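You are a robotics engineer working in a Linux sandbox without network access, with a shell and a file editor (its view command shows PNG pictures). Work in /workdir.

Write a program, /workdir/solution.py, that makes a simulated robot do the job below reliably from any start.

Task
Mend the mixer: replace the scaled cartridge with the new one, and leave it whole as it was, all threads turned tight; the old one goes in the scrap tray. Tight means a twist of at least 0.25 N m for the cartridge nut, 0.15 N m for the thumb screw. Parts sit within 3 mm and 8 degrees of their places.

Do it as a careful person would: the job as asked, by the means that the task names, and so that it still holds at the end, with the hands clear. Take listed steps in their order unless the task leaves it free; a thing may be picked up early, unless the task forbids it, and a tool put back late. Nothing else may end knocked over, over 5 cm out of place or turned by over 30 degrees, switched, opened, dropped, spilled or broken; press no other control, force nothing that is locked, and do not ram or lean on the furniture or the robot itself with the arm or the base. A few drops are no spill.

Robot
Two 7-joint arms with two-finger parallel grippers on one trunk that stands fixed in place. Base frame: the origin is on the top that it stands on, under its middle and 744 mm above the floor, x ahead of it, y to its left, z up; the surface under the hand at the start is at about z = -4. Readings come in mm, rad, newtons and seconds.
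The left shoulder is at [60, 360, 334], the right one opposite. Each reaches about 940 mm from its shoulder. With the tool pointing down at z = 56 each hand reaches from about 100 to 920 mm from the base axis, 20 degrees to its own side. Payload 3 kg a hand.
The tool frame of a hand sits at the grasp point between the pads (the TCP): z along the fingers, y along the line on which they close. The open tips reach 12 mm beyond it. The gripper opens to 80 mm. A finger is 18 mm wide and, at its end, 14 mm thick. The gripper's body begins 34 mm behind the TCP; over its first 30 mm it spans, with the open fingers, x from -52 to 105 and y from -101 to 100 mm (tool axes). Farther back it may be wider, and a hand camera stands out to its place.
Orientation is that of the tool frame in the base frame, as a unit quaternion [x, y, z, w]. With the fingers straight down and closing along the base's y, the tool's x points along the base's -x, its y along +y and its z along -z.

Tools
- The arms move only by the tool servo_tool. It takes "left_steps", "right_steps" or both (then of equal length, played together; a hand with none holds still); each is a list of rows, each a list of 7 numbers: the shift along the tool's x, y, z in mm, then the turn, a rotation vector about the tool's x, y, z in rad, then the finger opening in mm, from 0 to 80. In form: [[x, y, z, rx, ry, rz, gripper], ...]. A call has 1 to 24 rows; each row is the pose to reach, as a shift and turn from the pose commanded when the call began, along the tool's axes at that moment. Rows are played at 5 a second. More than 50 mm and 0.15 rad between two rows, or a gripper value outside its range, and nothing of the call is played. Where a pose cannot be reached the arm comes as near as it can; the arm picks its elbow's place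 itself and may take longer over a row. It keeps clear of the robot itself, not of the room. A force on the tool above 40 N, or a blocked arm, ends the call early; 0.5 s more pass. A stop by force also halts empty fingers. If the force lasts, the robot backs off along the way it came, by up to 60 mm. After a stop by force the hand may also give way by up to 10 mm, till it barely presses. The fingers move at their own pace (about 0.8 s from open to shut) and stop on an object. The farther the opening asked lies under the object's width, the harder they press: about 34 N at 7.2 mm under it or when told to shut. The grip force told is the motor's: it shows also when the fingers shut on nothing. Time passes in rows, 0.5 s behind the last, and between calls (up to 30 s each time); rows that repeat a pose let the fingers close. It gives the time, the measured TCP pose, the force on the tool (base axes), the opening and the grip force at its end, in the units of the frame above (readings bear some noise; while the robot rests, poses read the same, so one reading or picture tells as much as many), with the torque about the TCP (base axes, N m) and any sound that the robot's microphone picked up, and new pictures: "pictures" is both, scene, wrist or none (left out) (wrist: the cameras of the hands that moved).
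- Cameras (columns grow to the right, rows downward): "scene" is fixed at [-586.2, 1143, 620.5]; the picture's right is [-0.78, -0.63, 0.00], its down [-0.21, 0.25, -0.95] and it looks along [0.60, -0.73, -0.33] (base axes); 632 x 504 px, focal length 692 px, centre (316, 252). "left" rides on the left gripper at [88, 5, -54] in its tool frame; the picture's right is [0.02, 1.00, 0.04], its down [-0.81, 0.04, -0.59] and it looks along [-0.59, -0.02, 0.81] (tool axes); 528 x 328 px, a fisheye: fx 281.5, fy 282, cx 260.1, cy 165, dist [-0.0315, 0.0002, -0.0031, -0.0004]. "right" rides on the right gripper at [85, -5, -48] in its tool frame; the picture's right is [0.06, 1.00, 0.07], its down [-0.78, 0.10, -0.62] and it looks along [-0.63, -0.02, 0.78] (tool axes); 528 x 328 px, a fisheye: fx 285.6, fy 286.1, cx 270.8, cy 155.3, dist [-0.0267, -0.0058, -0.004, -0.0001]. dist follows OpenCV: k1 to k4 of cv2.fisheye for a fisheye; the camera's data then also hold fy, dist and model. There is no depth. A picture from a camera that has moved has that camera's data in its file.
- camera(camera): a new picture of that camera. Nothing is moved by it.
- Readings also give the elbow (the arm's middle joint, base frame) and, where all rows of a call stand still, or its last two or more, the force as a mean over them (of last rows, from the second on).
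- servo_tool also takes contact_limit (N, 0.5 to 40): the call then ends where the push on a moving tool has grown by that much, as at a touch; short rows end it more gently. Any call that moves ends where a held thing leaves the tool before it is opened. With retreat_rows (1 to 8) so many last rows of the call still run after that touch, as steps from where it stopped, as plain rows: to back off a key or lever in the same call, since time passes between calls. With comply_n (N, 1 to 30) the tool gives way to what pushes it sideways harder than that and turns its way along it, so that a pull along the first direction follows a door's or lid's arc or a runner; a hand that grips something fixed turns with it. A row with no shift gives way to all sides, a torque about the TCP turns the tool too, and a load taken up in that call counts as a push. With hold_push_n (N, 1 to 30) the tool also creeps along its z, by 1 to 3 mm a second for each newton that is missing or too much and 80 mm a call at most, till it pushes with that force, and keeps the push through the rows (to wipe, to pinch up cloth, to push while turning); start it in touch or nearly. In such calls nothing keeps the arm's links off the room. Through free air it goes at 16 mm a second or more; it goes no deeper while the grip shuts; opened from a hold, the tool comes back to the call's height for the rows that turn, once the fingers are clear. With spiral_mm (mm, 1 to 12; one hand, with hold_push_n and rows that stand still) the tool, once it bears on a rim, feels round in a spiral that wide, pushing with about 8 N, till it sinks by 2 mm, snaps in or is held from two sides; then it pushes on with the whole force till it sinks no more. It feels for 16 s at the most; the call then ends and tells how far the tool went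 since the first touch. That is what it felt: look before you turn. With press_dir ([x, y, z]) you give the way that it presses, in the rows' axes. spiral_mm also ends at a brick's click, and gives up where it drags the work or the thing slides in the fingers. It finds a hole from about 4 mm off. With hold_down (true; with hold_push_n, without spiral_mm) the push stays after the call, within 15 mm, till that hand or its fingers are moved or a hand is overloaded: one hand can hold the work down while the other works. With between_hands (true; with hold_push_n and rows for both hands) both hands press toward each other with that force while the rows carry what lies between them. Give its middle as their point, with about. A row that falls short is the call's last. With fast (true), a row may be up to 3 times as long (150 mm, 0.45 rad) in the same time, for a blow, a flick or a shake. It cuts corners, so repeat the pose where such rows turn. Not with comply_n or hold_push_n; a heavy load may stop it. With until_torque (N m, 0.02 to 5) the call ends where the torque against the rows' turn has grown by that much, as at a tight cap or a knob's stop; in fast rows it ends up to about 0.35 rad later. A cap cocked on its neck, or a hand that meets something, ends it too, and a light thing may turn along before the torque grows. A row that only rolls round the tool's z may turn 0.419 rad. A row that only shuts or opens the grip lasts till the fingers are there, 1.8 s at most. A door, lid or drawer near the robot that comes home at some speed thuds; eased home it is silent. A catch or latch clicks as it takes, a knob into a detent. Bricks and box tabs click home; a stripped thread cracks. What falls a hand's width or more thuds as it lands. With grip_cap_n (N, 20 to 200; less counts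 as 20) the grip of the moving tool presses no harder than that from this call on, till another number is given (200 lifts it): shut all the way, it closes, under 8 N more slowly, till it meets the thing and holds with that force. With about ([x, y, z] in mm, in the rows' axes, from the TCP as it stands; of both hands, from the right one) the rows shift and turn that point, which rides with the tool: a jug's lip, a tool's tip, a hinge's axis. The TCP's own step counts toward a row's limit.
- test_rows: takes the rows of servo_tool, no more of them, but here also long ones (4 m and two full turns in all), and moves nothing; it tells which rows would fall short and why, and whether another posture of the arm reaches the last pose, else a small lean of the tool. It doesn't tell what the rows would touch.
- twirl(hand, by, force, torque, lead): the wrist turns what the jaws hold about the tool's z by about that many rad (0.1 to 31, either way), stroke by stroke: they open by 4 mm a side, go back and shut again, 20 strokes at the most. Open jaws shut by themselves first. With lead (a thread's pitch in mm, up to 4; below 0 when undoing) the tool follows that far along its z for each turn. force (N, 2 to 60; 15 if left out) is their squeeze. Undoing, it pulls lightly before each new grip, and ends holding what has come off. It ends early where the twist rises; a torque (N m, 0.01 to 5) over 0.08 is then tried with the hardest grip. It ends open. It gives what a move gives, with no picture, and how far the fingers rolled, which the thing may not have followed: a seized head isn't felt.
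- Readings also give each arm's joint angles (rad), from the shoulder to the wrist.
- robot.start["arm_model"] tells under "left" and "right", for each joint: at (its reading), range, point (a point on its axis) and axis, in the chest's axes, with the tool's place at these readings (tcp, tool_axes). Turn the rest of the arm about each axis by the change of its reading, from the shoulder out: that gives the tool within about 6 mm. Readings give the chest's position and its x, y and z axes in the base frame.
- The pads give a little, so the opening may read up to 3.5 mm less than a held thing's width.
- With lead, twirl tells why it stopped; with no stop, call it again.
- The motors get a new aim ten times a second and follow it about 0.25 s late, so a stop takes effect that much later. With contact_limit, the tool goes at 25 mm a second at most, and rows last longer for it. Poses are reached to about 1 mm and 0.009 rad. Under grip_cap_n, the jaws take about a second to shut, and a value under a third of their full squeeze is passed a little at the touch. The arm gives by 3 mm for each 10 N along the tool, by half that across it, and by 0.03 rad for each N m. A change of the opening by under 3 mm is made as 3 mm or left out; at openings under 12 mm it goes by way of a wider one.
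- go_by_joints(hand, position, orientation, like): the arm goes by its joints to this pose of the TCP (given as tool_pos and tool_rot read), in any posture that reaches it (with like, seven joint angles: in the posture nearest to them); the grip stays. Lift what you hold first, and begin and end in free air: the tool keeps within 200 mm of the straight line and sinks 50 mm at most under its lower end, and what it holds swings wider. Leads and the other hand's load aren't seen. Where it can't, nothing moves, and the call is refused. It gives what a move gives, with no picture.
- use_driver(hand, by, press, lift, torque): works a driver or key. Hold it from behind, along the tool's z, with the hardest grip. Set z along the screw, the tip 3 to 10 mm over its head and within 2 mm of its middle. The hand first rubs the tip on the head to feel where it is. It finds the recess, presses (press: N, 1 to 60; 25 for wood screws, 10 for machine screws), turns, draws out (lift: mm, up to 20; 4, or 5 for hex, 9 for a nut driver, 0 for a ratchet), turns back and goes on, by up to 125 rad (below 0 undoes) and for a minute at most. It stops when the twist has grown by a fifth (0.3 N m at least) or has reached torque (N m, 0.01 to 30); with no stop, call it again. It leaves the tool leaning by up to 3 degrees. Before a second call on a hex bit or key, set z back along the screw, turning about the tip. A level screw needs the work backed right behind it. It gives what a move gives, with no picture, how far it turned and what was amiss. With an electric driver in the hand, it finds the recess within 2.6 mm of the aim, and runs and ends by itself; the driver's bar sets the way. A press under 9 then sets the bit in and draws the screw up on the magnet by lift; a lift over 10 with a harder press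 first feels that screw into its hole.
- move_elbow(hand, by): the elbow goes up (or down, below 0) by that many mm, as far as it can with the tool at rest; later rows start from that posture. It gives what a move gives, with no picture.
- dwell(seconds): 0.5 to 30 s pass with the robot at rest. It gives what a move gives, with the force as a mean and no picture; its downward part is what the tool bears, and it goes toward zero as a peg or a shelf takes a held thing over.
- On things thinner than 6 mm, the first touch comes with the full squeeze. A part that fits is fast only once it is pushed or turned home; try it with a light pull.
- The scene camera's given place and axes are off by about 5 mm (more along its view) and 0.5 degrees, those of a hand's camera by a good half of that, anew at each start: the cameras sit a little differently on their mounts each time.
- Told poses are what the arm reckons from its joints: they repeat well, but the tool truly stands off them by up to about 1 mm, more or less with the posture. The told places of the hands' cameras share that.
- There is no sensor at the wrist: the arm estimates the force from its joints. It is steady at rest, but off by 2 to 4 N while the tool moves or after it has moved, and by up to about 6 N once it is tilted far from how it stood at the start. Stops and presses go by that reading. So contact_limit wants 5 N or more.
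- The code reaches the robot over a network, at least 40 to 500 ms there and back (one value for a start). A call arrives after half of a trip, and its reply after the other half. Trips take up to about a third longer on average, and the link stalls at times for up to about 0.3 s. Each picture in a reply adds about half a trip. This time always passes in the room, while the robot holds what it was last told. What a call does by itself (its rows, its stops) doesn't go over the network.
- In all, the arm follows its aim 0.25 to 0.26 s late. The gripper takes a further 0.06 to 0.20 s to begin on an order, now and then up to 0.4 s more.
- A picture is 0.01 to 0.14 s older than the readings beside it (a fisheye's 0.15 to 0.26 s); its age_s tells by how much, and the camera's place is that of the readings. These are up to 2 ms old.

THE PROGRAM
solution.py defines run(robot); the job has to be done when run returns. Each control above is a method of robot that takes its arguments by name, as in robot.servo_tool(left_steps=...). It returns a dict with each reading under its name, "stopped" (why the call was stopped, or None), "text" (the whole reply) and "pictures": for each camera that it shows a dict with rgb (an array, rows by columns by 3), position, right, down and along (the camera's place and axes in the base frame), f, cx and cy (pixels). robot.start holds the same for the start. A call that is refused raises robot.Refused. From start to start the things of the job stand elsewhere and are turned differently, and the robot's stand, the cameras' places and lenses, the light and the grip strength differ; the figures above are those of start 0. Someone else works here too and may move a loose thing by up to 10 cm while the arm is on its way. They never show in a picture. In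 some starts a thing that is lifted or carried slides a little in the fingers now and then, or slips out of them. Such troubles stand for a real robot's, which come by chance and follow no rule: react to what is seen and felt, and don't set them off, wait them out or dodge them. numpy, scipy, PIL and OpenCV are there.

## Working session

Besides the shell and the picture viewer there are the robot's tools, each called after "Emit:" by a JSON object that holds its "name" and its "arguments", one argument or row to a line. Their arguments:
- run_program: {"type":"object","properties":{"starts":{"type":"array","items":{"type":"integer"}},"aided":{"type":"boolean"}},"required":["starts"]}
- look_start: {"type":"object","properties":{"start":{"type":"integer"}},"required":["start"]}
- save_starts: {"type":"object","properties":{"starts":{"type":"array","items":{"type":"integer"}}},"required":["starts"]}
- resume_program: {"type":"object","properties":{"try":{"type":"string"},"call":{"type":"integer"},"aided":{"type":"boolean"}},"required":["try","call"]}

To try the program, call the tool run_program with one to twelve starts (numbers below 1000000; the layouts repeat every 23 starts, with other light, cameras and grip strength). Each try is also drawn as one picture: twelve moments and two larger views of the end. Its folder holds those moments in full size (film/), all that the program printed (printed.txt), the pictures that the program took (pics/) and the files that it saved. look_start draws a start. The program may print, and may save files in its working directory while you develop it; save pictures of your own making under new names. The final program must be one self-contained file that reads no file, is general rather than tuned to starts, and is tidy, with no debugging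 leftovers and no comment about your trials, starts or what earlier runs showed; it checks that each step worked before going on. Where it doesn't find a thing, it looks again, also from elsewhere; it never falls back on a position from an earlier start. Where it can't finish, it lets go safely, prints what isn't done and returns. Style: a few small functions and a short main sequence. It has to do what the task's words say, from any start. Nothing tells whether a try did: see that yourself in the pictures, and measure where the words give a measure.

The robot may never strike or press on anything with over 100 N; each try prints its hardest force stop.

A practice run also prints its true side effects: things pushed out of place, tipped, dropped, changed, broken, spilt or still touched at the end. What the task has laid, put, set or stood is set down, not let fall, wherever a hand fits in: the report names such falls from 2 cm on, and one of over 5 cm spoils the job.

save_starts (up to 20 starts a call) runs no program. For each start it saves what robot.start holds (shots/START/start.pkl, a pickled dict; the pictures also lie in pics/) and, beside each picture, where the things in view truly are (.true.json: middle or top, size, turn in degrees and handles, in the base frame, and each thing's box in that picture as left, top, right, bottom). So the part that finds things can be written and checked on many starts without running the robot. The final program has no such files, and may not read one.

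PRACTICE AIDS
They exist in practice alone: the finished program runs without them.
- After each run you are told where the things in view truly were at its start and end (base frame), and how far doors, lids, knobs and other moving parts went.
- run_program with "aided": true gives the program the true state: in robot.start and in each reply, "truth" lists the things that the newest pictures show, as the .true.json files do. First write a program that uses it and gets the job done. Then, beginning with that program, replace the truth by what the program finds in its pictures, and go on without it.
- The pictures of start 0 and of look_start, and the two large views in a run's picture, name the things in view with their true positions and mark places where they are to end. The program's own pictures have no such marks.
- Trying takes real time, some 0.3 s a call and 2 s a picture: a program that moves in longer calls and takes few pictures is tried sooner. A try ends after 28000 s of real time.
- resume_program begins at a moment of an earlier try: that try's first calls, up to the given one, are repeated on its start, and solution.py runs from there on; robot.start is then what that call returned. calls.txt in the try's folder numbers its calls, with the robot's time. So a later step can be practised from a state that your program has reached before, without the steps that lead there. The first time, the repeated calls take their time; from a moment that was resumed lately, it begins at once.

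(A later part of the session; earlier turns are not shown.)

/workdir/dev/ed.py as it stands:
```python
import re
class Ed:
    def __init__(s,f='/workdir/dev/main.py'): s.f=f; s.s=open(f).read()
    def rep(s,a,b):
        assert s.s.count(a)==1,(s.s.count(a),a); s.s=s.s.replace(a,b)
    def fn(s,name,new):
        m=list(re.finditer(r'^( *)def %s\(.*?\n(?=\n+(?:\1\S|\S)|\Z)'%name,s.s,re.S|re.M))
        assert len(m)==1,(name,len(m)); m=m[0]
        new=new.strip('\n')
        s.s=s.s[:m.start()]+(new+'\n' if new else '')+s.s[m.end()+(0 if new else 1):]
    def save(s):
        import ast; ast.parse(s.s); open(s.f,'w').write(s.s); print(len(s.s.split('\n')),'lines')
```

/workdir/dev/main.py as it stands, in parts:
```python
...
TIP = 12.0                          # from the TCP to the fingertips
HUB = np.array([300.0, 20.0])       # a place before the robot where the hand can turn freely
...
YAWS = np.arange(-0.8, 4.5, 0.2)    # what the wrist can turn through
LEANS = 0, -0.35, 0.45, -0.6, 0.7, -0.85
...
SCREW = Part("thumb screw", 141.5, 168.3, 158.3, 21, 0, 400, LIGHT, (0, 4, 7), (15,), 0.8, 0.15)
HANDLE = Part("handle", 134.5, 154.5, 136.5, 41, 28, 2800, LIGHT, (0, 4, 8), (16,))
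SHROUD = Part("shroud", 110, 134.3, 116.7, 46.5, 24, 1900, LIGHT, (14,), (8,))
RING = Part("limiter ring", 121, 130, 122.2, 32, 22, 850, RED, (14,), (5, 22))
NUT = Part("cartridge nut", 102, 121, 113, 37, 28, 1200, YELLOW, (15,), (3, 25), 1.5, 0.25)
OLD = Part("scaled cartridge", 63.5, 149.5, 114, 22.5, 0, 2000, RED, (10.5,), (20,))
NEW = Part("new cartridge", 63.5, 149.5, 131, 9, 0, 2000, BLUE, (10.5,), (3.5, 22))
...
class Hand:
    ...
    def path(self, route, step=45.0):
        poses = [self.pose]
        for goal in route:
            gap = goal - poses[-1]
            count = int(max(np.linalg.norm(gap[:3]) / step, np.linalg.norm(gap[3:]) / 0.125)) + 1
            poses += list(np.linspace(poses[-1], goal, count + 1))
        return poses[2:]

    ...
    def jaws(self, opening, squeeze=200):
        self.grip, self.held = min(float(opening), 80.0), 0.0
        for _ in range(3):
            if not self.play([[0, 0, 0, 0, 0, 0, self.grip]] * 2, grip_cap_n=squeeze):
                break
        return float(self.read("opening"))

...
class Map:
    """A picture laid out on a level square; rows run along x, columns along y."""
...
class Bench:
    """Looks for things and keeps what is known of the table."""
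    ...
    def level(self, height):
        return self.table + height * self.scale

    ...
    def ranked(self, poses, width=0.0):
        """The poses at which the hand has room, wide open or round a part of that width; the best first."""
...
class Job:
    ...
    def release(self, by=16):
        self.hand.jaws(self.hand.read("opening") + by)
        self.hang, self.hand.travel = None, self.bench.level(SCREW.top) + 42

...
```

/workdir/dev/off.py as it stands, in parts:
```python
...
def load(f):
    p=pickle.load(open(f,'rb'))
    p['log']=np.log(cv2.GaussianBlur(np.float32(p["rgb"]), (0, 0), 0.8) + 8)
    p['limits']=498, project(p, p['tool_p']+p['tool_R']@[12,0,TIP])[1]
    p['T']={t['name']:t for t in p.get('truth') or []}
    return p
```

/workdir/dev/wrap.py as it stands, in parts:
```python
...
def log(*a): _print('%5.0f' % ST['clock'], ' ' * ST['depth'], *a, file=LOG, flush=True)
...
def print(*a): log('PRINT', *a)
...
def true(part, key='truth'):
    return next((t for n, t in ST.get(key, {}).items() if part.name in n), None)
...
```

```bash
cd /workdir && sed -n 322,482p dev/main.py
```

```text
class Bench:
    """Looks for things and keeps what is known of the table."""

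    def __init__(self, hand):
        self.hand = hand
        self.mount_error = np.zeros(3)
        self.mount = hand.axes.T @ (self.picture()["position"] - hand.pos)
        self.table, self.scale, self.lever = -4.0, 1.0, np.pi
        self.axis = self.tray = None
        self.places = {}        # of the parts that are off the mixer

    def level(self, height):
        return self.table + height * self.scale

    def picture(self):
        hand = self.hand
        picture = dict(hand.robot.camera(camera="right")["pictures"]["right"])
        picture["position"] = picture["position"] + hand.axes @ self.mount_error
        picture["log"] = np.log(cv2.GaussianBlur(np.float32(picture["rgb"]), (0, 0), 0.8) + 8)
        fingertips = project(picture, hand.pos + hand.axes @ [12, 0, TIP])[1]
        picture["limits"], picture["hand"] = (picture["rgb"].shape[1] - 30, fingertips), hand.axes
        return picture

    def look(self, point, yaw=None):
        """A picture with the camera at a point, or as little over it as will do."""
        poses = [[*np.add(point, [0, 0, up]) - tool_axes(y, LOOK_LEAN) @ self.mount, y, LOOK_LEAN]
                 for up in (0, 60, 120) for y in (YAWS[:-5:2] if yaw is None else [yaw])]
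        self.hand.approach(self.ranked(poses) if yaw is None else poses, margins=[10])
        self.hand.jaws(80)
        return self.picture()

    def survey(self):
        """Map the bare table, and find the tray and roughly the mixer and the new cartridge."""
        self.pictures = [self.look(*view) for view in SURVEY]
        views = [Map(picture, HUB, self.table, 500, 4) for picture in self.pictures]
        self.floor = floor = views[0]
        clear = np.max([v.depth(v.shown & (abs(v.slopes(3)).max(-1) < 0.012)) for v in views], 0)
        patches = ndimage.label(clear > 40)[0]
        self.bare = floor.depth(patches != np.bincount(patches[(patches > 0) & (floor.away(HUB) < 200)]).argmax()) < 45
        self.colour = np.median(floor.colour[self.bare & floor.shown], 0)
        self.tray = best(map(self.tray_match, self.pictures))
        views = [Map(p, p["position"], self.level(SCREW.top), 300, 1.5) for p in self.pictures]
        self.axis = best(view.peak(round_contrast(view, SCREW, 1.0)) for view in views)
        self.places[NEW] = best(view.peak(score) for view, score in (self.likeness(p, NEW) for p in self.pictures))

    def likeness(self, picture, part, known=()):
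        """A map of the table, and how like a part each place is: in colour, or in shape if the part is grey."""
        view = Map(picture, HUB, self.level(min(part.top - part.foot, 20) + 12 * (part is HANDLE)), 480, 1.5)
        for place, radius, foot, top in known:
            for z in np.linspace(foot, top, 4):
                view.shown &= ~view.behind(place, radius + 8, z)
        if part.tint == LIGHT:
            return view, round_contrast(view, part, self.scale)
        return view, ndimage.gaussian_filter(self.tint(view, part), 6 / view.step)

    def tint(self, view, part):
        return (view.colour @ part.tint - max(self.colour @ part.tint, 0)).clip(0, 1) * view.shown

    def tray_match(self, picture):
        view = Map(picture, HUB, self.table + 15, 450, 3)
        yellow = ndimage.binary_fill_holes(view.shown & ((view.colour - self.colour) @ YELLOW > 0.5))
        return view.peak(ndimage.gaussian_filter(view.depth(yellow), 3))

    def find_tray(self):
        for view in [((*self.tray, 400), None), *SURVEY]:
            size, place = self.tray_match(self.look(*view))
            if size > 36:
                self.tray = place
                return place
        raise Trouble("the scrap tray is not in sight")

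    def find(self, part, place, z):
        """The middle of the top, at height z, of a part that stands near a place, with the picture; or None."""
        for up in (140, 150, 200):
            picture = self.look((*place, z + up))
            view = Map(picture, place, z, 60, 1)
            contrast, seen = view.peak(round_contrast(view, part, self.scale))
            if contrast > 0.15 and np.linalg.norm(seen - place) < 8:
                return middle(picture, seen, z, self.scale * max(part.width / 2 + 3, 17)), picture
            if contrast > 0.05:
                place = seen
        return None

    def search(self, part):
        """Seek a part all over the table, leaving out the known things and what was like it in the survey."""
        known, matches = self.mixer(PARTS) + self.loose(set(self.places) - {part}), []
        for spot, before in zip(SURVEY, self.pictures):
            view, score = self.likeness(self.look(*spot), part, known)
            if part is not NEW:
                score -= ndimage.maximum_filter(self.likeness(before, part)[1], 7).clip(0)
            matches.append(view.peak(score))
        if max(score for score, _ in matches) < 0.1:
            raise Trouble("it is not in sight")
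        self.places[part] = best(matches)

    def find_lying(self, part):
        """Find the neck of a cartridge that lies on its side; give the direction of its stem."""
        place = self.places[part]
        view = Map(self.look((*place, self.table + 230)), place, self.level(17), 90, 1)
        grid, matches = np.mgrid[-75:76, -75:76].transpose(1, 2, 0) / self.scale, []
        for way in np.radians(np.arange(0, 360, 3)):
            along, across = grid @ heading(way) + NECK, abs(grid @ heading(way + np.pi / 2))
            shape = (along > 0) & (along < 65) & (across < np.where(along < 39, 17, 11.5))
            border = ndimage.binary_dilation(shape, iterations=7) & ~shape & (along < 65)
            score, neck = view.peak(cv2.filter2D(self.tint(view, part), -1, shape / shape.sum() - border / border.sum()))
            matches.append((score, (neck, way)))
        self.places[part], way = best(matches)
        return way

    def lever_angle(self, picture, hub, z):
        return bar_angle(picture, hub, z, np.array([27, 65]) * self.scale, np.array([6, 13]) * self.scale)

    def drums(self, part, place, sunk=0.0):
        """A part as upright drums: place, radius, foot, top."""
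        drums = [(place, max(part.width / 2, 12), part.foot, part.top)]
        if part in (OLD, NEW):
            drums += [(place, 18, part.foot, RIM)]
        if part is HANDLE:
            drums += [(place + d * heading(self.lever), 11, 146, part.top if d else SCREW.top) for d in range(0, 95, 15)]
        return [(at, radius * self.scale, self.level(foot - sunk), self.level(top - sunk)) for at, radius, foot, top in drums]

    def mixer(self, parts):
        drums = [(self.axis, 24, self.table, self.level(RIM))]
        drums += [(self.axis + d * heading(self.lever), 14, *map(self.level, SPOUT)) for d in range(30, 125, 15)]
        return drums + [drum for part in parts for drum in self.drums(part, self.axis)]

    def loose(self, parts):
        return [drum for part in parts for drum in self.drums(part, self.places[part], part.foot)]

    def obstacles(self):
        tray = self.tray, 70, self.table, self.table + 28
        return [tray, *self.mixer(part for part in PARTS if part not in self.places), *self.loose(self.places)]

    def ranked(self, poses, width=0.0):
        """The poses at which the hand has room, wide open or round a part of that width; the best first."""
        (places, radii, _, tops), costs = map(np.array, zip(*self.obstacles())), []
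        opening, room = (width * self.scale + 20, 3) if width else (80, 15)
        shape = np.vstack([BODY, *((FINGER + [0, opening / 2, 0]) * [1, side, 1] for side in (-1, 1))])
        for pose in np.array(poses, float):
            axes = tool_axes(*pose[3:])
            hand, apart = pose[:3] + shape @ axes.T, np.linalg.norm(places - pose[:2], axis=-1)
            gaps = np.maximum(np.linalg.norm(hand[:, None, :2] - places, axis=-1) - radii, hand[:, 2:] - tops)
            if width:       # the part itself is not in the way, and the fingers may go into the tray
                gaps[:, apart < 1] = gaps[len(BODY):, apart < radii - 20] = np.inf
            gap = min(gaps.min(), hand[:len(BODY), 2].min() - self.table, 3 * room)
            cells = np.int32((hand[:, :2] - self.floor.xy[0, 0]) / self.floor.step).clip(0, len(self.bare) - 1)
            clutter = np.mean(~self.bare[tuple(cells.T)] & (hand[:, 2] < 300) & (hand[:, 0] > self.axis[0] + 100))
            wrist = np.linalg.norm(pose[:2] - 250 * axes[:2, 2] - HUB)
            strain = 0.1 * abs(pose[3] - WORK_YAW) + abs(pose[4]) + (wrist + pose[2]) / 300
            costs.append(room / gap + 8 * clutter + strain if gap > room else np.inf)
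        return [poses[k] for k in np.argsort(costs) if costs[k] < np.inf]

    def free_place(self):
        """A place on the bare table with room for the hand, near the mixer."""
        floor = self.floor
        keep_off = [(RIGHT_BASE, 240), (LEFT_BASE, 280), (self.tray, 90), (self.axis, 110)]
        apart = np.min([floor.away(place) - radius for place, radius, *_ in self.obstacles() + keep_off], 0)
        room = np.minimum(floor.depth(self.bare | (floor.away(self.tray) < 130)), 140) + 2 * np.minimum(apart, 80)
        return floor.peak(room - 0.1 * floor.away(self.axis))[1]
```

```bash
cd /workdir && grep -n "STEP 9" -A25 runs/045_start131/log.txt | cut -c1-220; ls runs/045_start131 runs/045_start131/film; cat dev/mont.py dev/off.py
```

```text
44:  428  STEP 9 refit new cartridge call 236
45-  428    find new cartridge, [103.5 158.0], 83.89
46-  440      -> ([94.9 154.1], {}) 
47-  440      TRUE [96.0, 155.0, 37.0] yaw 40.0 tilt 0 err [-1.12 -0.88]
48-  440    bar_angle -> 0.70 
49-  444       TROUBLE in approach no way to reach it [144.3 130.1 205.8 -0.40 0.50] open 44.3 call 265  row 13, 14, 15, 16, 17, 18, 19, 20, 21, 22, 23 (row 13: the arm would meet the other arm; short by 8.
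50-  444  PRINT refit new cartridge: no way to reach it
51-  444  recover new cartridge
52-  452    find new cartridge, [94.9 154.1], 83.89
53-  457      -> ([95.1 154.2], {}) 
54-  457      TRUE [96.0, 155.0, 37.0] yaw 40.0 tilt 0 err [-0.88 -0.75]
55-  457    bar_angle -> 0.71 
56-  460       TROUBLE in approach no way to reach it [142.6 130.2 195.8 -0.40 0.50] open 44.0 call 297  row 13, 14, 15, 16, 17, 18, 19, 20, 21, 22, 23 (row 13: the arm would meet the other arm; short by 8.
57-  460  PRINT refit new cartridge: no way to reach it
58-  460  recover new cartridge
59-  471    find new cartridge, [95.1 154.2], 83.89
60-  476      -> ([94.8 154.2], {}) 
61-  476      TRUE [96.0, 155.0, 37.0] yaw 40.0 tilt 0 err [-1.25 -0.75]
62-  476    bar_angle -> 0.71 
63-  479       TROUBLE in approach no way to reach it [142.9 130.3 195.8 -0.40 0.50] open 44.0 call 329  row 13, 14, 15, 16, 17, 18, 19, 20, 21, 22, 23 (row 13: the arm would meet the other arm; short by 8.
64-  479  PRINT refit new cartridge: no way to reach it
65-  479  recover new cartridge
66-  490    find new cartridge, [94.8 154.2], 83.89
67-  495      -> ([94.9 154.4], {}) 
68-  495      TRUE [96.0, 155.0, 37.0] yaw 40.0 tilt 0 err [-1.12 -0.62]
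69-  495    bar_angle -> 0.70 
runs/045_start131:
calls.txt
film
film.png
log.txt
p001_screw.pkl
p002_screw.pkl
p003_screw.pkl
p004_screw.pkl
p005_screw.pkl
p006_screw.pkl
p007_done.pkl
p008_done.pkl
p009_held.pkl
p010_done.pkl
p011_held.pkl
p012_done.pkl
p013_held.pkl
p014_done.pkl
p015_done.pkl
p016_held.pkl
p017_done.pkl
p018_scaled.pkl
p019_held.pkl
p020_set.pkl
p021_scaled.pkl
p022_done.pkl
p023_new.pkl
p024_new.pkl
p025_new.pkl
p026_new.pkl
p027_new.pkl
p028_done.pkl
p029_done.pkl
pics
printed.txt
solution.py
step01.st
step02.st
step03.st
step04.st
step05.st
step06.st
step07.st
step08.st
step09.st
step10.st

runs/045_start131/film:
00_0s.png
01_30s.png
02_59s.png
03_83s.png
04_111s.png
05_140s.png
06_175s.png
07_223s.png
08_285s.png
09_337s.png
10_418s.png
11_513s.png
import sys,pickle,numpy as np,cv2,glob
from PIL import Image
def load(f):
    if f.endswith('.pkl'): return pickle.load(open(f,'rb'))['rgb']
    return np.array(Image.open(f).convert('RGB'))
def mont(ims,cols,out,scale=1,labels=None):
    ims=[cv2.resize(i,None,fx=scale,fy=scale,interpolation=cv2.INTER_CUBIC) for i in ims]
    if labels:
        for i,l in zip(ims,labels): cv2.putText(i,str(l),(3,14),0,0.45,(255,255,0),1)
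    h=max(i.shape[0] for i in ims); w=max(i.shape[1] for i in ims)
    ims=[np.pad(i,((0,h-i.shape[0]),(0,w-i.shape[1]),(0,0))) for i in ims]
    while len(ims)%cols: ims.append(ims[0]*0)
    Image.fromarray(np.vstack([np.hstack(ims[i:i+cols]) for i in range(0,len(ims),cols)])).save(out)
if __name__=='__main__':
    cols=int(sys.argv[1]); sc=float(sys.argv[2]); fs=sys.argv[3:]
    crop=None
    if fs[0].startswith('c='): crop=list(map(int,fs[0][2:].split(','))); fs=fs[1:]
    ims=[load(f) for f in fs]
    if crop: ims=[np.ascontiguousarray(i[crop[1]:crop[3],crop[0]:crop[2]]) for i in ims]
    ims=[(255*(i/255.)**0.75).astype(np.uint8) for i in ims]
    mont(ims,cols,'/workdir/dev/m.png',sc,[f.split('/')[-1] for f in fs])
import sys,pickle,glob,time; sys.path.insert(0,'/workdir/dev')
from main import *
from mont import mont
np.set_printoptions(precision=2,suppress=True,linewidth=200)
def load(f):
    p=pickle.load(open(f,'rb'))
    p['log']=np.log(cv2.GaussianBlur(np.float32(p["rgb"]), (0, 0), 0.8) + 8)
    p['limits']=498, project(p, p['tool_p']+p['tool_R']@[12,0,TIP])[1]
    p['T']={t['name']:t for t in p.get('truth') or []}
    return p
```

```bash
cd /workdir && python3 dev/mont.py 3 1 runs/045_start131/p00[1-4]*.pkl runs/045_start131/p023_new.pkl runs/045_start131/film/11_513s.png; head -12 runs/045_start131/log.txt | cut -c1-200; ls -d runs/*start131* runs/*start16 runs/*start39; for r in runs/*start131 runs/*start39 runs/*start16; do echo $r; grep -A14 "refit new" $r/log.txt 2>/dev/null| cut -c1-170 | head -16; done
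```

```text
    9  STEP 1 measure thumb screw call 5
   52    lower -> 15.20 
   53   touch -> -8.80 
   53   find thumb screw, [176.8 91.2], 159.50
   63     -> ([176.2 92.3], {}) 
   63     TRUE [177.0, 93.0, 159.0] yaw -84.0 tilt 0 err [-0.82 -0.68]
   76    lower -> 38.10 
   77   touch -> 172.60 
   77   find thumb screw, [176.2 92.3], 172.60
   85     -> ([176.4 92.2], {}) 
   85     TRUE [177.0, 93.0, 159.0] yaw -84.0 tilt 0 err [-0.57 -0.80]
   85   bar_angle -> 2.89 
runs/013_start39
runs/018_start131
runs/024_start131
runs/026_start131
runs/043_start131
runs/044_start131
runs/045_start131
runs/018_start131
runs/024_start131
  501  PRINT Not done: scrap scaled cartridge, refit new cartridge, refit cartridge nut, tighten cartridge nut, refit limiter ring, refit shroud, refit handle, tighten th
  501  END
runs/026_start131
runs/043_start131
  418  STEP 9 refit new cartridge call 226
  418    find new cartridge, [104.0 160.0], 83.95
  425     round_match -> (0.18, [97.0 155.0]) p22
  430     round_match -> (0.23, [95.0 155.0]) p23
  430      -> ([95.1 154.5], {}) 
  430      TRUE [96.0, 155.0, 37.0] yaw 40.0 tilt 0 err [-0.88 -0.50]
  430    bar_angle -> 0.68 
  438      approach -> [95.1 154.5 57.7 -0.40 0.00] tests 2
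  440      TROUBLE in straddle the fingers met something [96.1 154.6 91.5 -0.40 0.00] open 44.3 call 242 
  440  PRINT refit new cartridge: the fingers met something
  440  recover new cartridge
  442    find new cartridge, [95.1 154.5], 83.95
  447     round_match -> (0.23, [96.1 155.5]) p24
  447      -> ([94.6 154.4], {}) 
  447      TRUE [96.0, 155.0, 37.0] yaw 40.0 tilt 0 err [-1.38 -0.62]
  447    bar_angle -> 0.70 
runs/044_start131
  657  PRINT Not done: scrap scaled cartridge, refit new cartridge, refit cartridge nut, tighten cartridge nut, refit limiter ring, refit shroud, refit handle, tighten th
  657  END
runs/045_start131
  428  STEP 9 refit new cartridge call 236
  428    find new cartridge, [103.5 158.0], 83.89
  440      -> ([94.9 154.1], {}) 
  440      TRUE [96.0, 155.0, 37.0] yaw 40.0 tilt 0 err [-1.12 -0.88]
  440    bar_angle -> 0.70 
  444       TROUBLE in approach no way to reach it [144.3 130.1 205.8 -0.40 0.50] open 44.3 call 265  row 13, 14, 15, 16, 17, 18, 19, 20, 21, 22, 23 (row 13: the arm woul
  444  PRINT refit new cartridge: no way to reach it
  444  recover new cartridge
  452    find new cartridge, [94.9 154.1], 83.89
  457      -> ([95.1 154.2], {}) 
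  457      TRUE [96.0, 155.0, 37.0] yaw 40.0 tilt 0 err [-0.88 -0.75]
  457    bar_angle -> 0.71 
  460       TROUBLE in approach no way to reach it [142.6 130.2 195.8 -0.40 0.50] open 44.0 call 297  row 13, 14, 15, 16, 17, 18, 19, 20, 21, 22, 23 (row 13: the arm woul
  460  PRINT refit new cartridge: no way to reach it
  460  recover new cartridge
  471    find new cartridge, [95.1 154.2], 83.89
runs/013_start39
runs/*start16ls: cannot access 'runs/*start16': No such file or directory
```

View /workdir/dev/m.png

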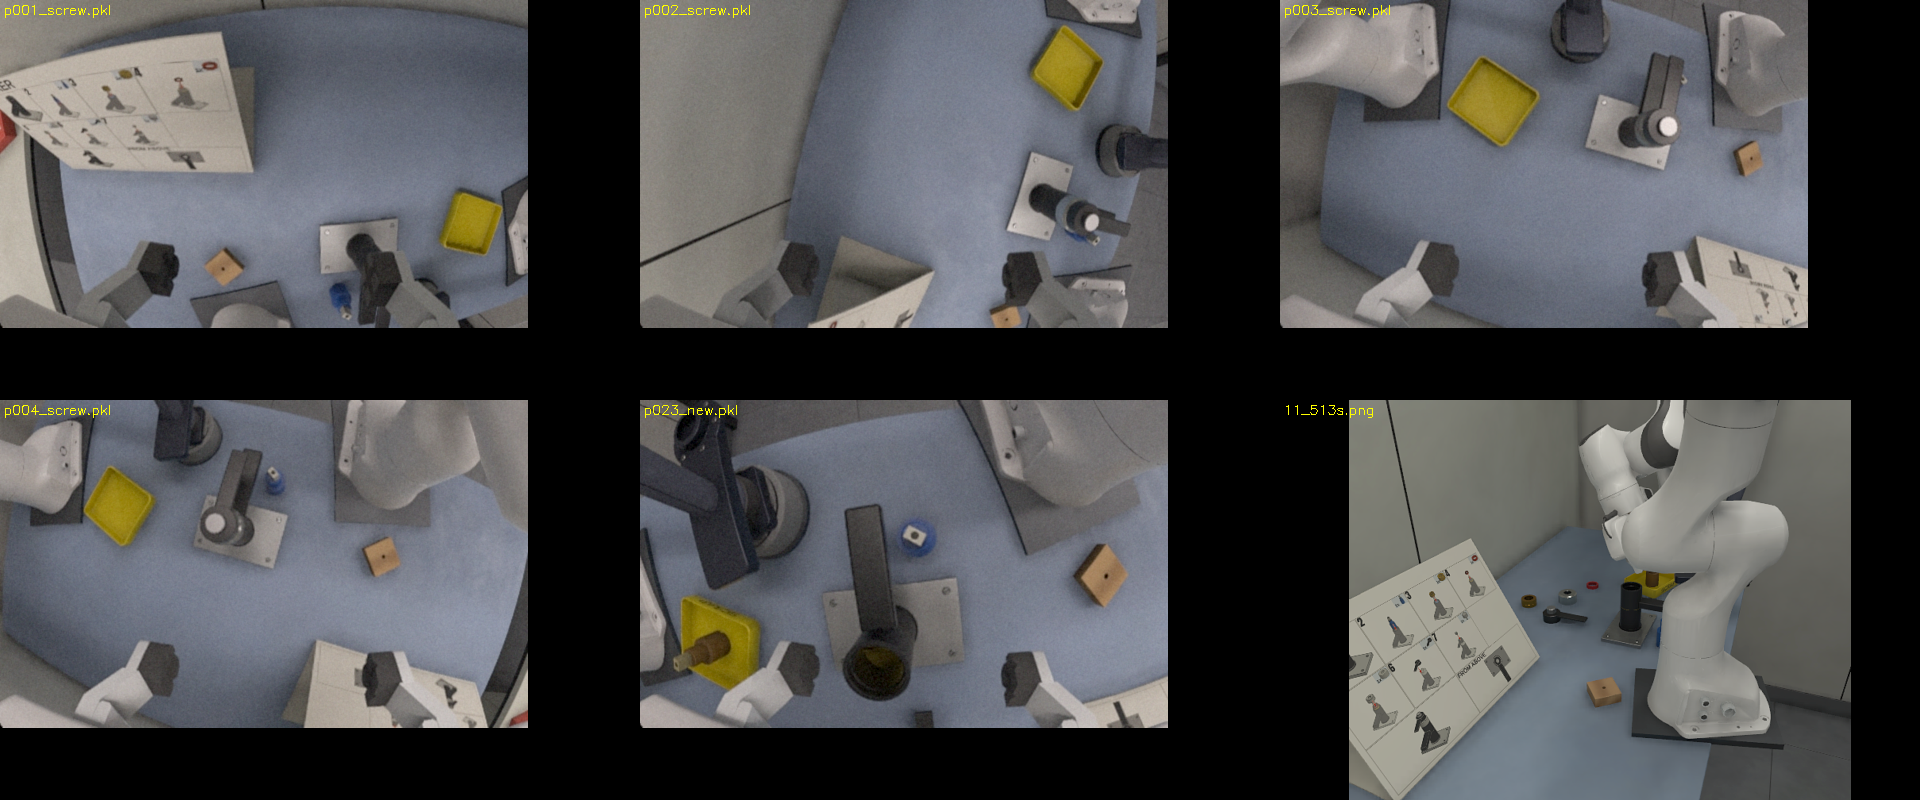

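```bash
cd /workdir && for r in runs/026_start131 runs/013_start39 runs/018_start131; do echo $r; ls $r | head -5; grep -n -i -A22 -E "STEP 9|new cartridge" $r/log.txt | cut -c1-200 | head -40; done; grep MEASURED runs/045_start131/log.txt
```

```text
runs/026_start131
calls.txt
film
film.png
log.txt
p001_screw.pkl
runs/013_start39
T.pkl
c0.pkl
c1.pkl
calls.txt
film
runs/018_start131
T.pkl
calls.txt
felt.pkl
film
film.png
  121  MEASURED [176.8 92.9] table -8.8 scale 1.078 lever -104.5 mount [-0.04 0.74 -0.02] tray [126.0 -151.0]grep: runs/013_start39/log.txt: No such file or directory
```

```bash
cd /workdir && cat runs/026_start131/log.txt | cut -c1-200 | head -40; cat runs/018_start131/log.txt | cut -c1-200 | tail -20; cat runs/024_start131/log.txt | cut -c1-200 | tail -8; ls -d runs/*/ | sed 's/.*start//; s/\///' | awk '{print $1%23}' | sort -n | uniq -c | tr '\n' ';'; for d in runs/0[2-4]*; do s=${d##*start}; if grep -q "STEP 16" $d/log.txt 2>/dev/null; then echo -n "$((s%23)) "; fi; done
```

```text
    9  STEP 1 measure thumb screw call 5
   27   round_match -> (0.70, [174.7 94.9]) p3
   27   round_match -> (0.74, [177.6 92.8]) p3
   27   round_match -> (0.73, [176.9 91.9]) p3
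   42    lower -> 15.10 
   44   touch -> -8.90 
   44   find thumb screw, [177.6 92.8], 159.40
   54    round_match -> (0.53, [178.6 91.8]) p4
   54     -> ([176.2 92.2], {}) 
   54     TRUE [177.0, 93.0, 159.0] yaw -84.0 tilt 0 err [-0.78 -0.83]
   66    lower -> 38.10 
   68   touch -> 172.50 
   68   find thumb screw, [176.2 92.2], 172.50
   76    round_match -> (0.49, [177.2 92.2]) p5
   76     -> ([176.3 92.2], {}) 
   76     TRUE [177.0, 93.0, 159.0] yaw -84.0 tilt 0 err [-0.65 -0.83]
   76   bar_angle -> 2.89 
  112  MEASURED [176.5 92.7] table -8.9 scale 1.078 lever -104.5 mount [0.05 0.53 0.03] tray [126.0 -151.0]
  112  TRUE done thumb screw [177.0, 93.0, 159.0] yaw -85.0 tilt 0 [145.0, 173.0] rel [-0.47 -0.39 14.3] [176.6 92.9 173.7 2.00 0.00] p6
  112  STEP 2 unscrew thumb screw call 61
  183  TRUE done thumb screw [177.0, 94.0, 161.0] yaw 11.0 tilt 0 [147.0, 175.0] rel [-1.37 -0.15 14.7] [176.5 92.7 175.8 2.00 0.00] p7
  183  STEP 3 take_off handle call 104
  194   TRUE held handle [142.0, 103.0, 146.0] yaw -104.0 tilt 3 [132.0, 160.0] rel [-32.4 16.2 4.13] [176.5 92.7 150.2 2.39 0.00] p8
  194  CRASH Traceback (most recent call last):
  File "solution.py", line 869, in run
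    try: _run(Spy(robot)); log('END')
         ~~~~^^^^^^^^^^^^
  File "solution.py", line 741, in run
    while steps and job.attempt(*steps[0]):
                    ~~~~~~~~~~~^^^^^^^^^^^
  File "solution.py", line 849, in attempt
    ok = _attempt(job, step, part); tell(job, part, 'done')
  File "solution.py", line 716, in attempt
    action(part)
    ~~~~~~^^^^^^
  File "solution.py", line 817, in g
    try: out = f(*a, **k)
               ~^^^^^^^^^
  File "solution.py", line 617, in take_off
    self.set_down(part)
left [-106.1, 939.7, 577.0] [-1.747, 0.255, -0.133, 1.096, 0.033, 1.794, -0.52] None
   stop: stopped in row 8 (right hand): the force on the tool changed by as much as was asked; the commanded 
top 173.0 172.6
  39.6 feel p [176.4  91.6 174.4] err [-3.   0.6 -0. ] yaw 80.2 F [-8.7  0.4  1.8] Tz 0.07 open 22.0 31.9 []
felt [-0.61229908 -1.47051505]
  45.7 feel p [176.9  93.  174.8] err [0.4 1.4 0.2] yaw 170.2 F [-0.4  0.8  0.4] Tz 0.0 open 22.0 32.0 []
felt [-0.34588835  0.0428388 ]
  51.8 feel p [176.6  92.8 174.6] err [ 0.1 -0.2  0. ] yaw 80.2 F [-2.  -3.2  0.2] Tz 0.18 open 22.0 32.0 []
felt [-0.35762919  0.04487035]
  57.7 feel p [176.9  92.9 174.1] err [ 0.2 -0.2 -0.3] yaw 170.2 F [ 0.1 -2.2  1. ] Tz -0.01 open 22.0 31.8 []
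felt [-0.37416768 -0.05018694]
old 0 #### tray ..............
old -0.25 #### tray ...........##.
old -0.45 #### tray #.........####
cart 0 .#############
cart 0.25 ###.##########
cart 0.45 ###..#..#.####
cart -0.25 ...###########
cart -0.45 ....#######...
look #####.......##
  476  recover scaled cartridge
  485   find_tray -> [126.0 -154.0] 
  499     TROUBLE in shut_on the fingers did not find the part [176.4 92.9 125.8 2.60 -0.65] open 40.3 call 292 
  499  PRINT scrap scaled cartridge: the fingers did not find the part
  499  recover scaled cartridge
  501  TRUE done scaled cartridge [177.0, 93.0, 106.0] yaw -104.0 tilt 0 [60.0, 152.0] rel [12.7 -0.41 15.6] [176.4 92.9 125.8 2.60 -0.65] p26
  501  PRINT Not done: scrap scaled cartridge, refit new cartridge, refit cartridge nut, tighten cartridge nut, refit limiter ring, refit shroud, refit handle, tighten thumb screw, scrap scaled cartri
  501  END
     24 0;     11 1;      1 3;     10 4;     15 5;      6 6;      7 7;      5 9;     14 10;      4 11;      1 12;      7 13;      5 15;      7 16;      2 18;      1 19;      1 20;      6 21;      3 22;4 6 7 9 10 21 1 5 13 5 9 10 21 7 9 10 11 15 21 
```

```bash
cd /workdir && python3 dev/mont.py 3 1.3 start0/pics/000_scene.png runs/045_start122/film/0[2-6]*.png
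```

```text
(no output)
```

View /workdir/dev/m.png

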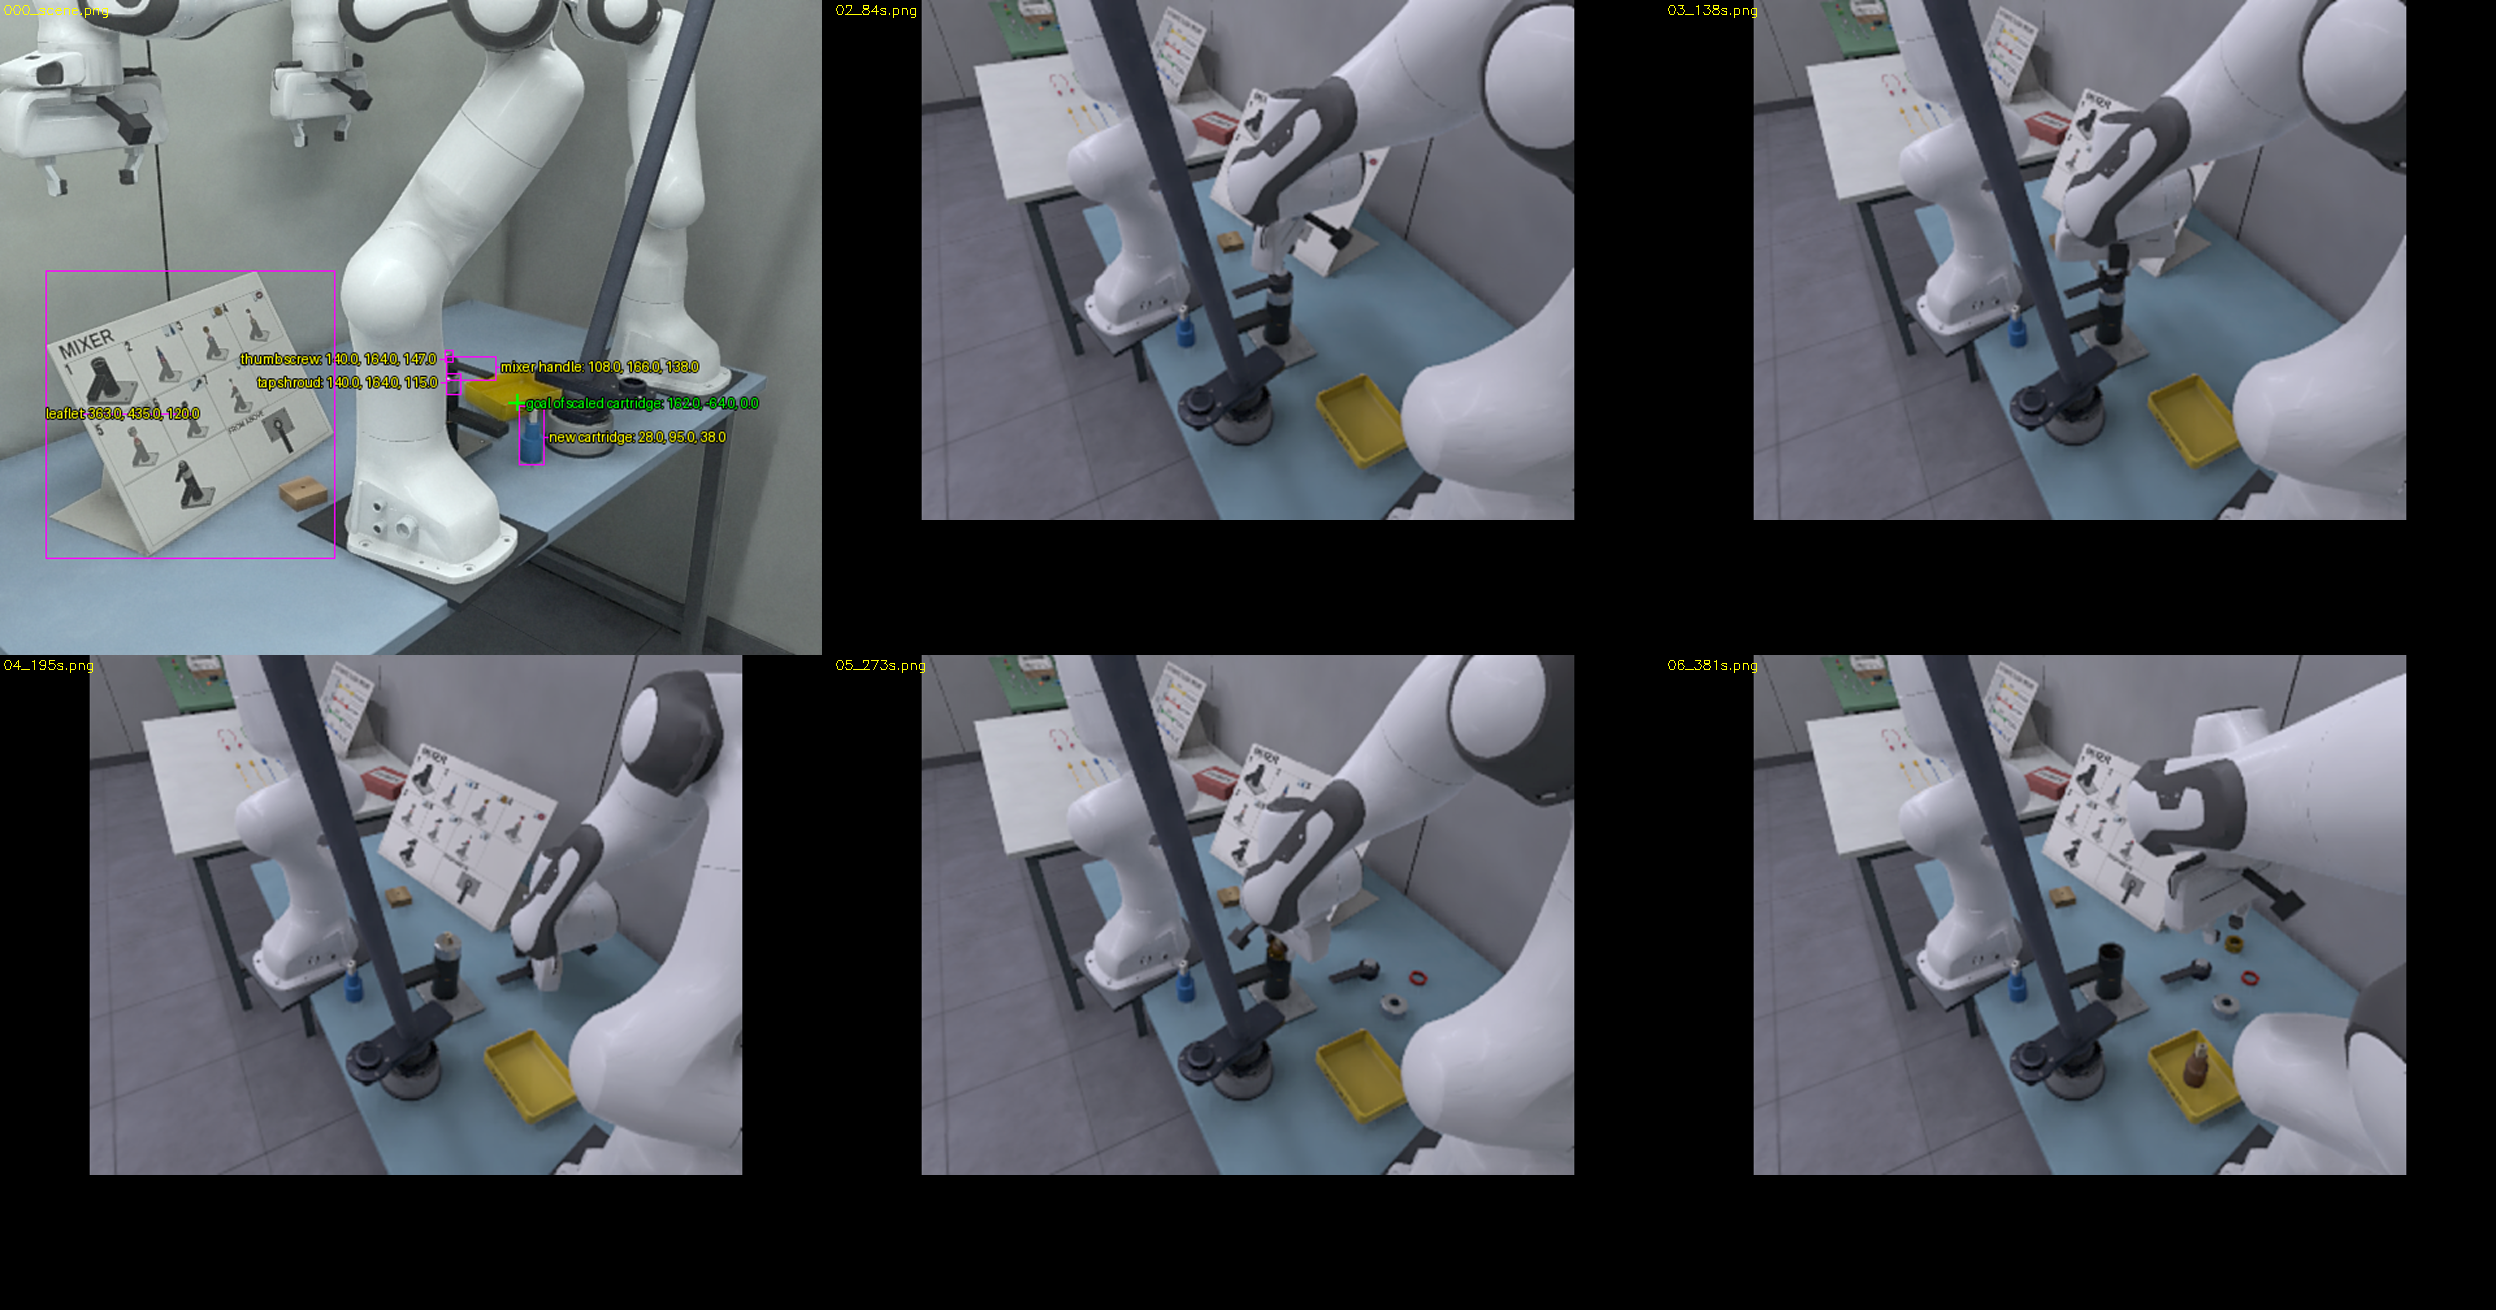

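```bash
cd /workdir && ls shots | tr '\n' ' '; ls shots/0 shots/0/pics; cat > dev/lay.py <<'E'
import json,glob,numpy as np
L={}
for s in range(23):
    T={}
    for f in glob.glob(f'/workdir/shots/{s}/pics/*.true.json'):
        j=json.load(open(f)); j=j if isinstance(j,list) else j.get('things',j)
        for t in j: T[t['name']]=t
    L[s]=T
if __name__=='__main__':
  for s,T in L.items():
    g=lambda n: next((t for k,t in T.items() if n in k),None)
    sc,h,n,tr=g('screw'),g('handle'),g('new'),g('tray')
    if not(sc and h and n): print(s,list(T)); continue
    a=np.array(sc['centre'][:2]); lv=np.radians(h['yaw']+270); d=np.array(n['centre'][:2])-a
    print(s,a,round(lv,2),n['centre'],n['yaw'],'along %.0f across %.0f'%(d@[np.cos(lv),np.sin(lv)],d@[-np.sin(lv),np.cos(lv)]),n['foot_top_z'],tr and tr['centre'])
E
python3 dev/lay.py
```

```text
0 1 10 11 12 13 14 15 16 17 18 19 2 20 21 22 3 4 5 6 7 8 9 shots/0:
pics
start.pkl

shots/0/pics:
000_left.json
000_left.png
000_left.true.json
000_right.json
000_right.png
000_right.true.json
000_scene.json
000_scene.png
000_scene.true.json
0 [140. 164.] 3.09 [28.0, 95.0, 38.0] 131.0 along 108 across 75 [-4.0, 80.0] None
1 [164. 116.] 3.02 [163.0, 251.0, 35.0] 145.0 along 17 across -134 [-6.0, 76.0] [177.0, -104.0, 9.0]
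2 [175.  87.] 2.95 [187.0, 243.0, 43.0] 87.0 along 18 across -155 [-2.0, 88.0] None
3 [153. 133.] 2.9 [217.0, 41.0, 41.0] -27.0 along -84 across 74 [-5.0, 86.0] None
4 [149. 212.] 3.23 [210.0, 326.0, 35.0] -53.0 along -71 across -108 [-9.0, 79.0] None
5 [142. 164.] 3.12 [361.0, 203.0, 42.0] 14.0 along -218 across -43 [-3.0, 87.0] None
6 [202. 166.] 2.98 [238.0, 344.0, 40.0] -42.0 along -8 across -181 [-6.0, 86.0] None
7 [167.  90.] 2.9 [26.0, 201.0, 40.0] 26.0 along 164 across -74 [-6.0, 86.0] None
8 [168. 125.] 2.93 [219.0, 264.0, 40.0] -146.0 along -21 across -147 [-1.0, 81.0] None
9 [173.  92.] 3.14 [149.0, 230.0, 36.0] -137.0 along 24 across -138 [-5.0, 76.0] None
10 [191.  -2.] 3.12 [172.0, 165.0, 41.0] 127.0 along 22 across -167 [-4.0, 85.0] None
11 [149. 194.] 3.25 [338.0, 270.0, 33.0] -133.0 along -196 across -56 [-9.0, 75.0] None
12 [203. 116.] 2.9 [315.0, 112.0, 41.0] -82.0 along -110 across -23 [-5.0, 87.0] None
13 ['mixer handle', 'tap shroud', 'thumb screw', 'scrap', 'leaflet']
14 ['mixer handle', 'tap shroud', 'thumb screw', 'leaflet', 'screw rest']
15 [187. 107.] 3.11 [236.0, 287.0, 37.0] -3.0 along -43 across -182 [-8.0, 82.0] None
16 [177.  93.] 2.9 [96.0, 155.0, 37.0] 40.0 along 94 across -41 [-9.0, 83.0] None
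17 ['mixer handle', 'tap shroud', 'thumb screw', 'scrap', 'leaflet', 'screw rest']
18 [168. 141.] 2.97 [287.0, 307.0, 32.0] 17.0 along -88 across -184 [-10.0, 73.0] None
19 [172. 121.] 2.9 [200.0, 229.0, 36.0] -17.0 along -1 across -112 [-5.0, 76.0] None
20 [146. 190.] 3.21 [244.0, 287.0, 40.0] -7.0 along -105 across -90 [-2.0, 82.0] None
21 [131. 151.] 3.21 [194.0, 188.0, 34.0] 58.0 along -65 across -33 [-6.0, 74.0] None
22 [177. 204.] 3.0 [269.0, 258.0, 42.0] 175.0 along -84 across -66 [-1.0, 86.0] None
```

```bash
cd /workdir && cp dev/main.py dev/main_v4.py && cat > dev/feas.py <<'E'
import sys,pickle; sys.path.insert(0,'/workdir/dev')
import main
from main import *
def bench(f):
    s=pickle.load(open(f,'rb')); b=Bench.__new__(Bench); b.__dict__.update(s['bench'])
    P = {p.name: p for p in (SCREW, HANDLE, SHROUD, RING, NUT, OLD, NEW)}
    b.places = {P[n]: v for n, v in b.places.items()}
    for p in b.pictures: p['log'] = np.log(cv2.GaussianBlur(np.float32(p["rgb"]), (0, 0), 0.8) + 8)
    b.floor = Map(b.pictures[0], HUB, -4.0, 500, 4); b.blocked=[]
    return b
def table(b,place,z,width):
    for lean in sorted(LEANS):
        ok=[tuple(p) for p in b.ranked([[*place,z,y,lean] for y in YAWS],width)]
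        print('%5.2f'%lean,''.join('#' if (*place,z,y,lean) in ok else '.' for y in YAWS))
if __name__=='__main__':
    b=bench('/workdir/runs/045_start131/step09.st'); b.places[NEW]=p=np.array([95,154.2])
    for tips in (114,118):
        print(tips); table(b,p,b.level(tips-63.5)+TIP,22.5)
E
python3 dev/feas.py
python3 - <<'E'
import sys; sys.path.insert(0,'/workdir/dev')
from ed import Ed
e=Ed()
e.rep('''BODY = np.array([(x, y, z) for z in (-34, -100, -200) for x in np.linspace(-52, 105, 9)
                 for y in np.linspace(-101, 101, 11) if abs(y) < 45 or (x < 50 and z > -200)])''','''BODY = np.array([(x, y, z) for z in (-34, -100, -200) for x in (-52, -32, -16, 0, 16, 32, 55, 80, 105)
                 for y in np.linspace(-101, 101, 11) if abs(y) < 45 or (abs(x) < 40 and z > -200)])''')
e.rep('''TIP = 12.0                          # from the TCP to the fingertips
''','''TIP = 12.0                          # from the TCP to the fingertips
SLACK = 16.0                        # by how much the open jaws are wider than a part
''')
e.rep("(width * self.scale + 20, 3)","(width * self.scale + SLACK, 2)")
e.rep("self.hand.jaws(width * self.bench.scale + 20)","self.hand.jaws(width * self.bench.scale + SLACK)")
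e.rep("def release(self, by=16)","def release(self, by=SLACK)")
e.rep("self.table, 3 * room)","self.table, 10 + 2 * room)")
e.rep("costs.append(room / gap +","costs.append((room + 3) / gap +")
e.save()
E
python3 dev/feas.py
```

```text
114
-0.85 ..........................#
-0.60 ...........................
-0.35 ...........................
 0.00 ...........................
 0.45 ...........................
 0.70 ..........##...............
118
-0.85 ..........................#
-0.60 ...........................
-0.35 ...........................
 0.00 ...........................
 0.45 ...........................
 0.70 ..........##...............
774 lines
114
-0.85 ..........................#
-0.60 ..........................#
-0.35 ...........................
 0.00 ............#..............
 0.45 ...........##..............
 0.70 ...........#...............
118
-0.85 ..........................#
-0.60 ..........................#
-0.35 ...........................
 0.00 ............#..............
 0.45 ...........##..............
 0.70 ...........#...............
```

```bash
cd /workdir && grep -n "STEP 3" -A60 runs/045_start128/log.txt | cut -c1-190 | head -50; ls runs/045_start128 | tr '\n' ' '
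```

```text
17:  165  STEP 3 take_off handle call 110
18-  173   TRUE held handle [144.0, -2.0, 134.0] yaw -96.0 tilt 2 [123.0, 145.0] rel [-26.8 15.5 4.87] [174.9 -4.22 138.7 2.55 0.00] p9
19-  176     STOP stopped in row 11 (right hand): the held thing left the tool; the commanded pose is now the measured one
20-  176     TROUBLE in approach the held thing left the tool [175.3 -3.90 174.4 2.55 -0.00] open 0.0 call 118 
21-  176  PRINT take_off handle: the held thing left the tool
22-  176  recover handle
23-  186    lower -> 22.70 
24-  187   feel -> 22.70 
25-  195     NOTE ['heard: thud']
26-  195     TROUBLE in shut_on the fingers did not find the part [174.9 -4.22 138.7 2.55 0.00] open 14.9 call 130 
27-  195  PRINT take_off handle: the fingers did not find the part
28-  195  recover handle
29-  204     TROUBLE in shut_on the fingers did not find the part [174.9 -4.22 138.7 2.55 0.00] open 14.9 call 136 
30-  204  PRINT take_off handle: the fingers did not find the part
31-  204  recover handle
32-  212     TROUBLE in shut_on the fingers did not find the part [174.9 -4.22 138.7 2.55 0.00] open 14.9 call 142 
33-  212  PRINT take_off handle: the fingers did not find the part
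34-  212  recover handle
35-  214  TRUE done handle [119.0, 104.0, 14.0] yaw 50.0 tilt 133 [-12.0, 40.0] rel [-107.6 -57.2 125.2] [174.9 -4.22 138.7 2.55 0.00] p10
36-  214  STEP 4 withdraw handle call 144
37-  216  TRUE done handle [119.0, 104.0, 14.0] yaw 50.0 tilt 133 [-12.0, 40.0] rel [-108.3 -57.1 162.8] [174.9 -4.22 176.9 2.55 0.00] p11
38-  216  PRINT Not done: take_off handle, take_off shroud, take_off limiter ring, unscrew cartridge nut, take_off cartridge nut, scrap scaled cartridge, refit new cartridge, refit cartridge
39-  216  END
calls.txt film film.png log.txt p001_screw.pkl p002_screw.pkl p003_screw.pkl p004_screw.pkl p005_screw.pkl p006_screw.pkl p007_done.pkl p008_done.pkl p009_held.pkl p010_done.pkl p011_done.pkl pics printed.txt solution.py step01.st step02.st step03.st step04.st 
```

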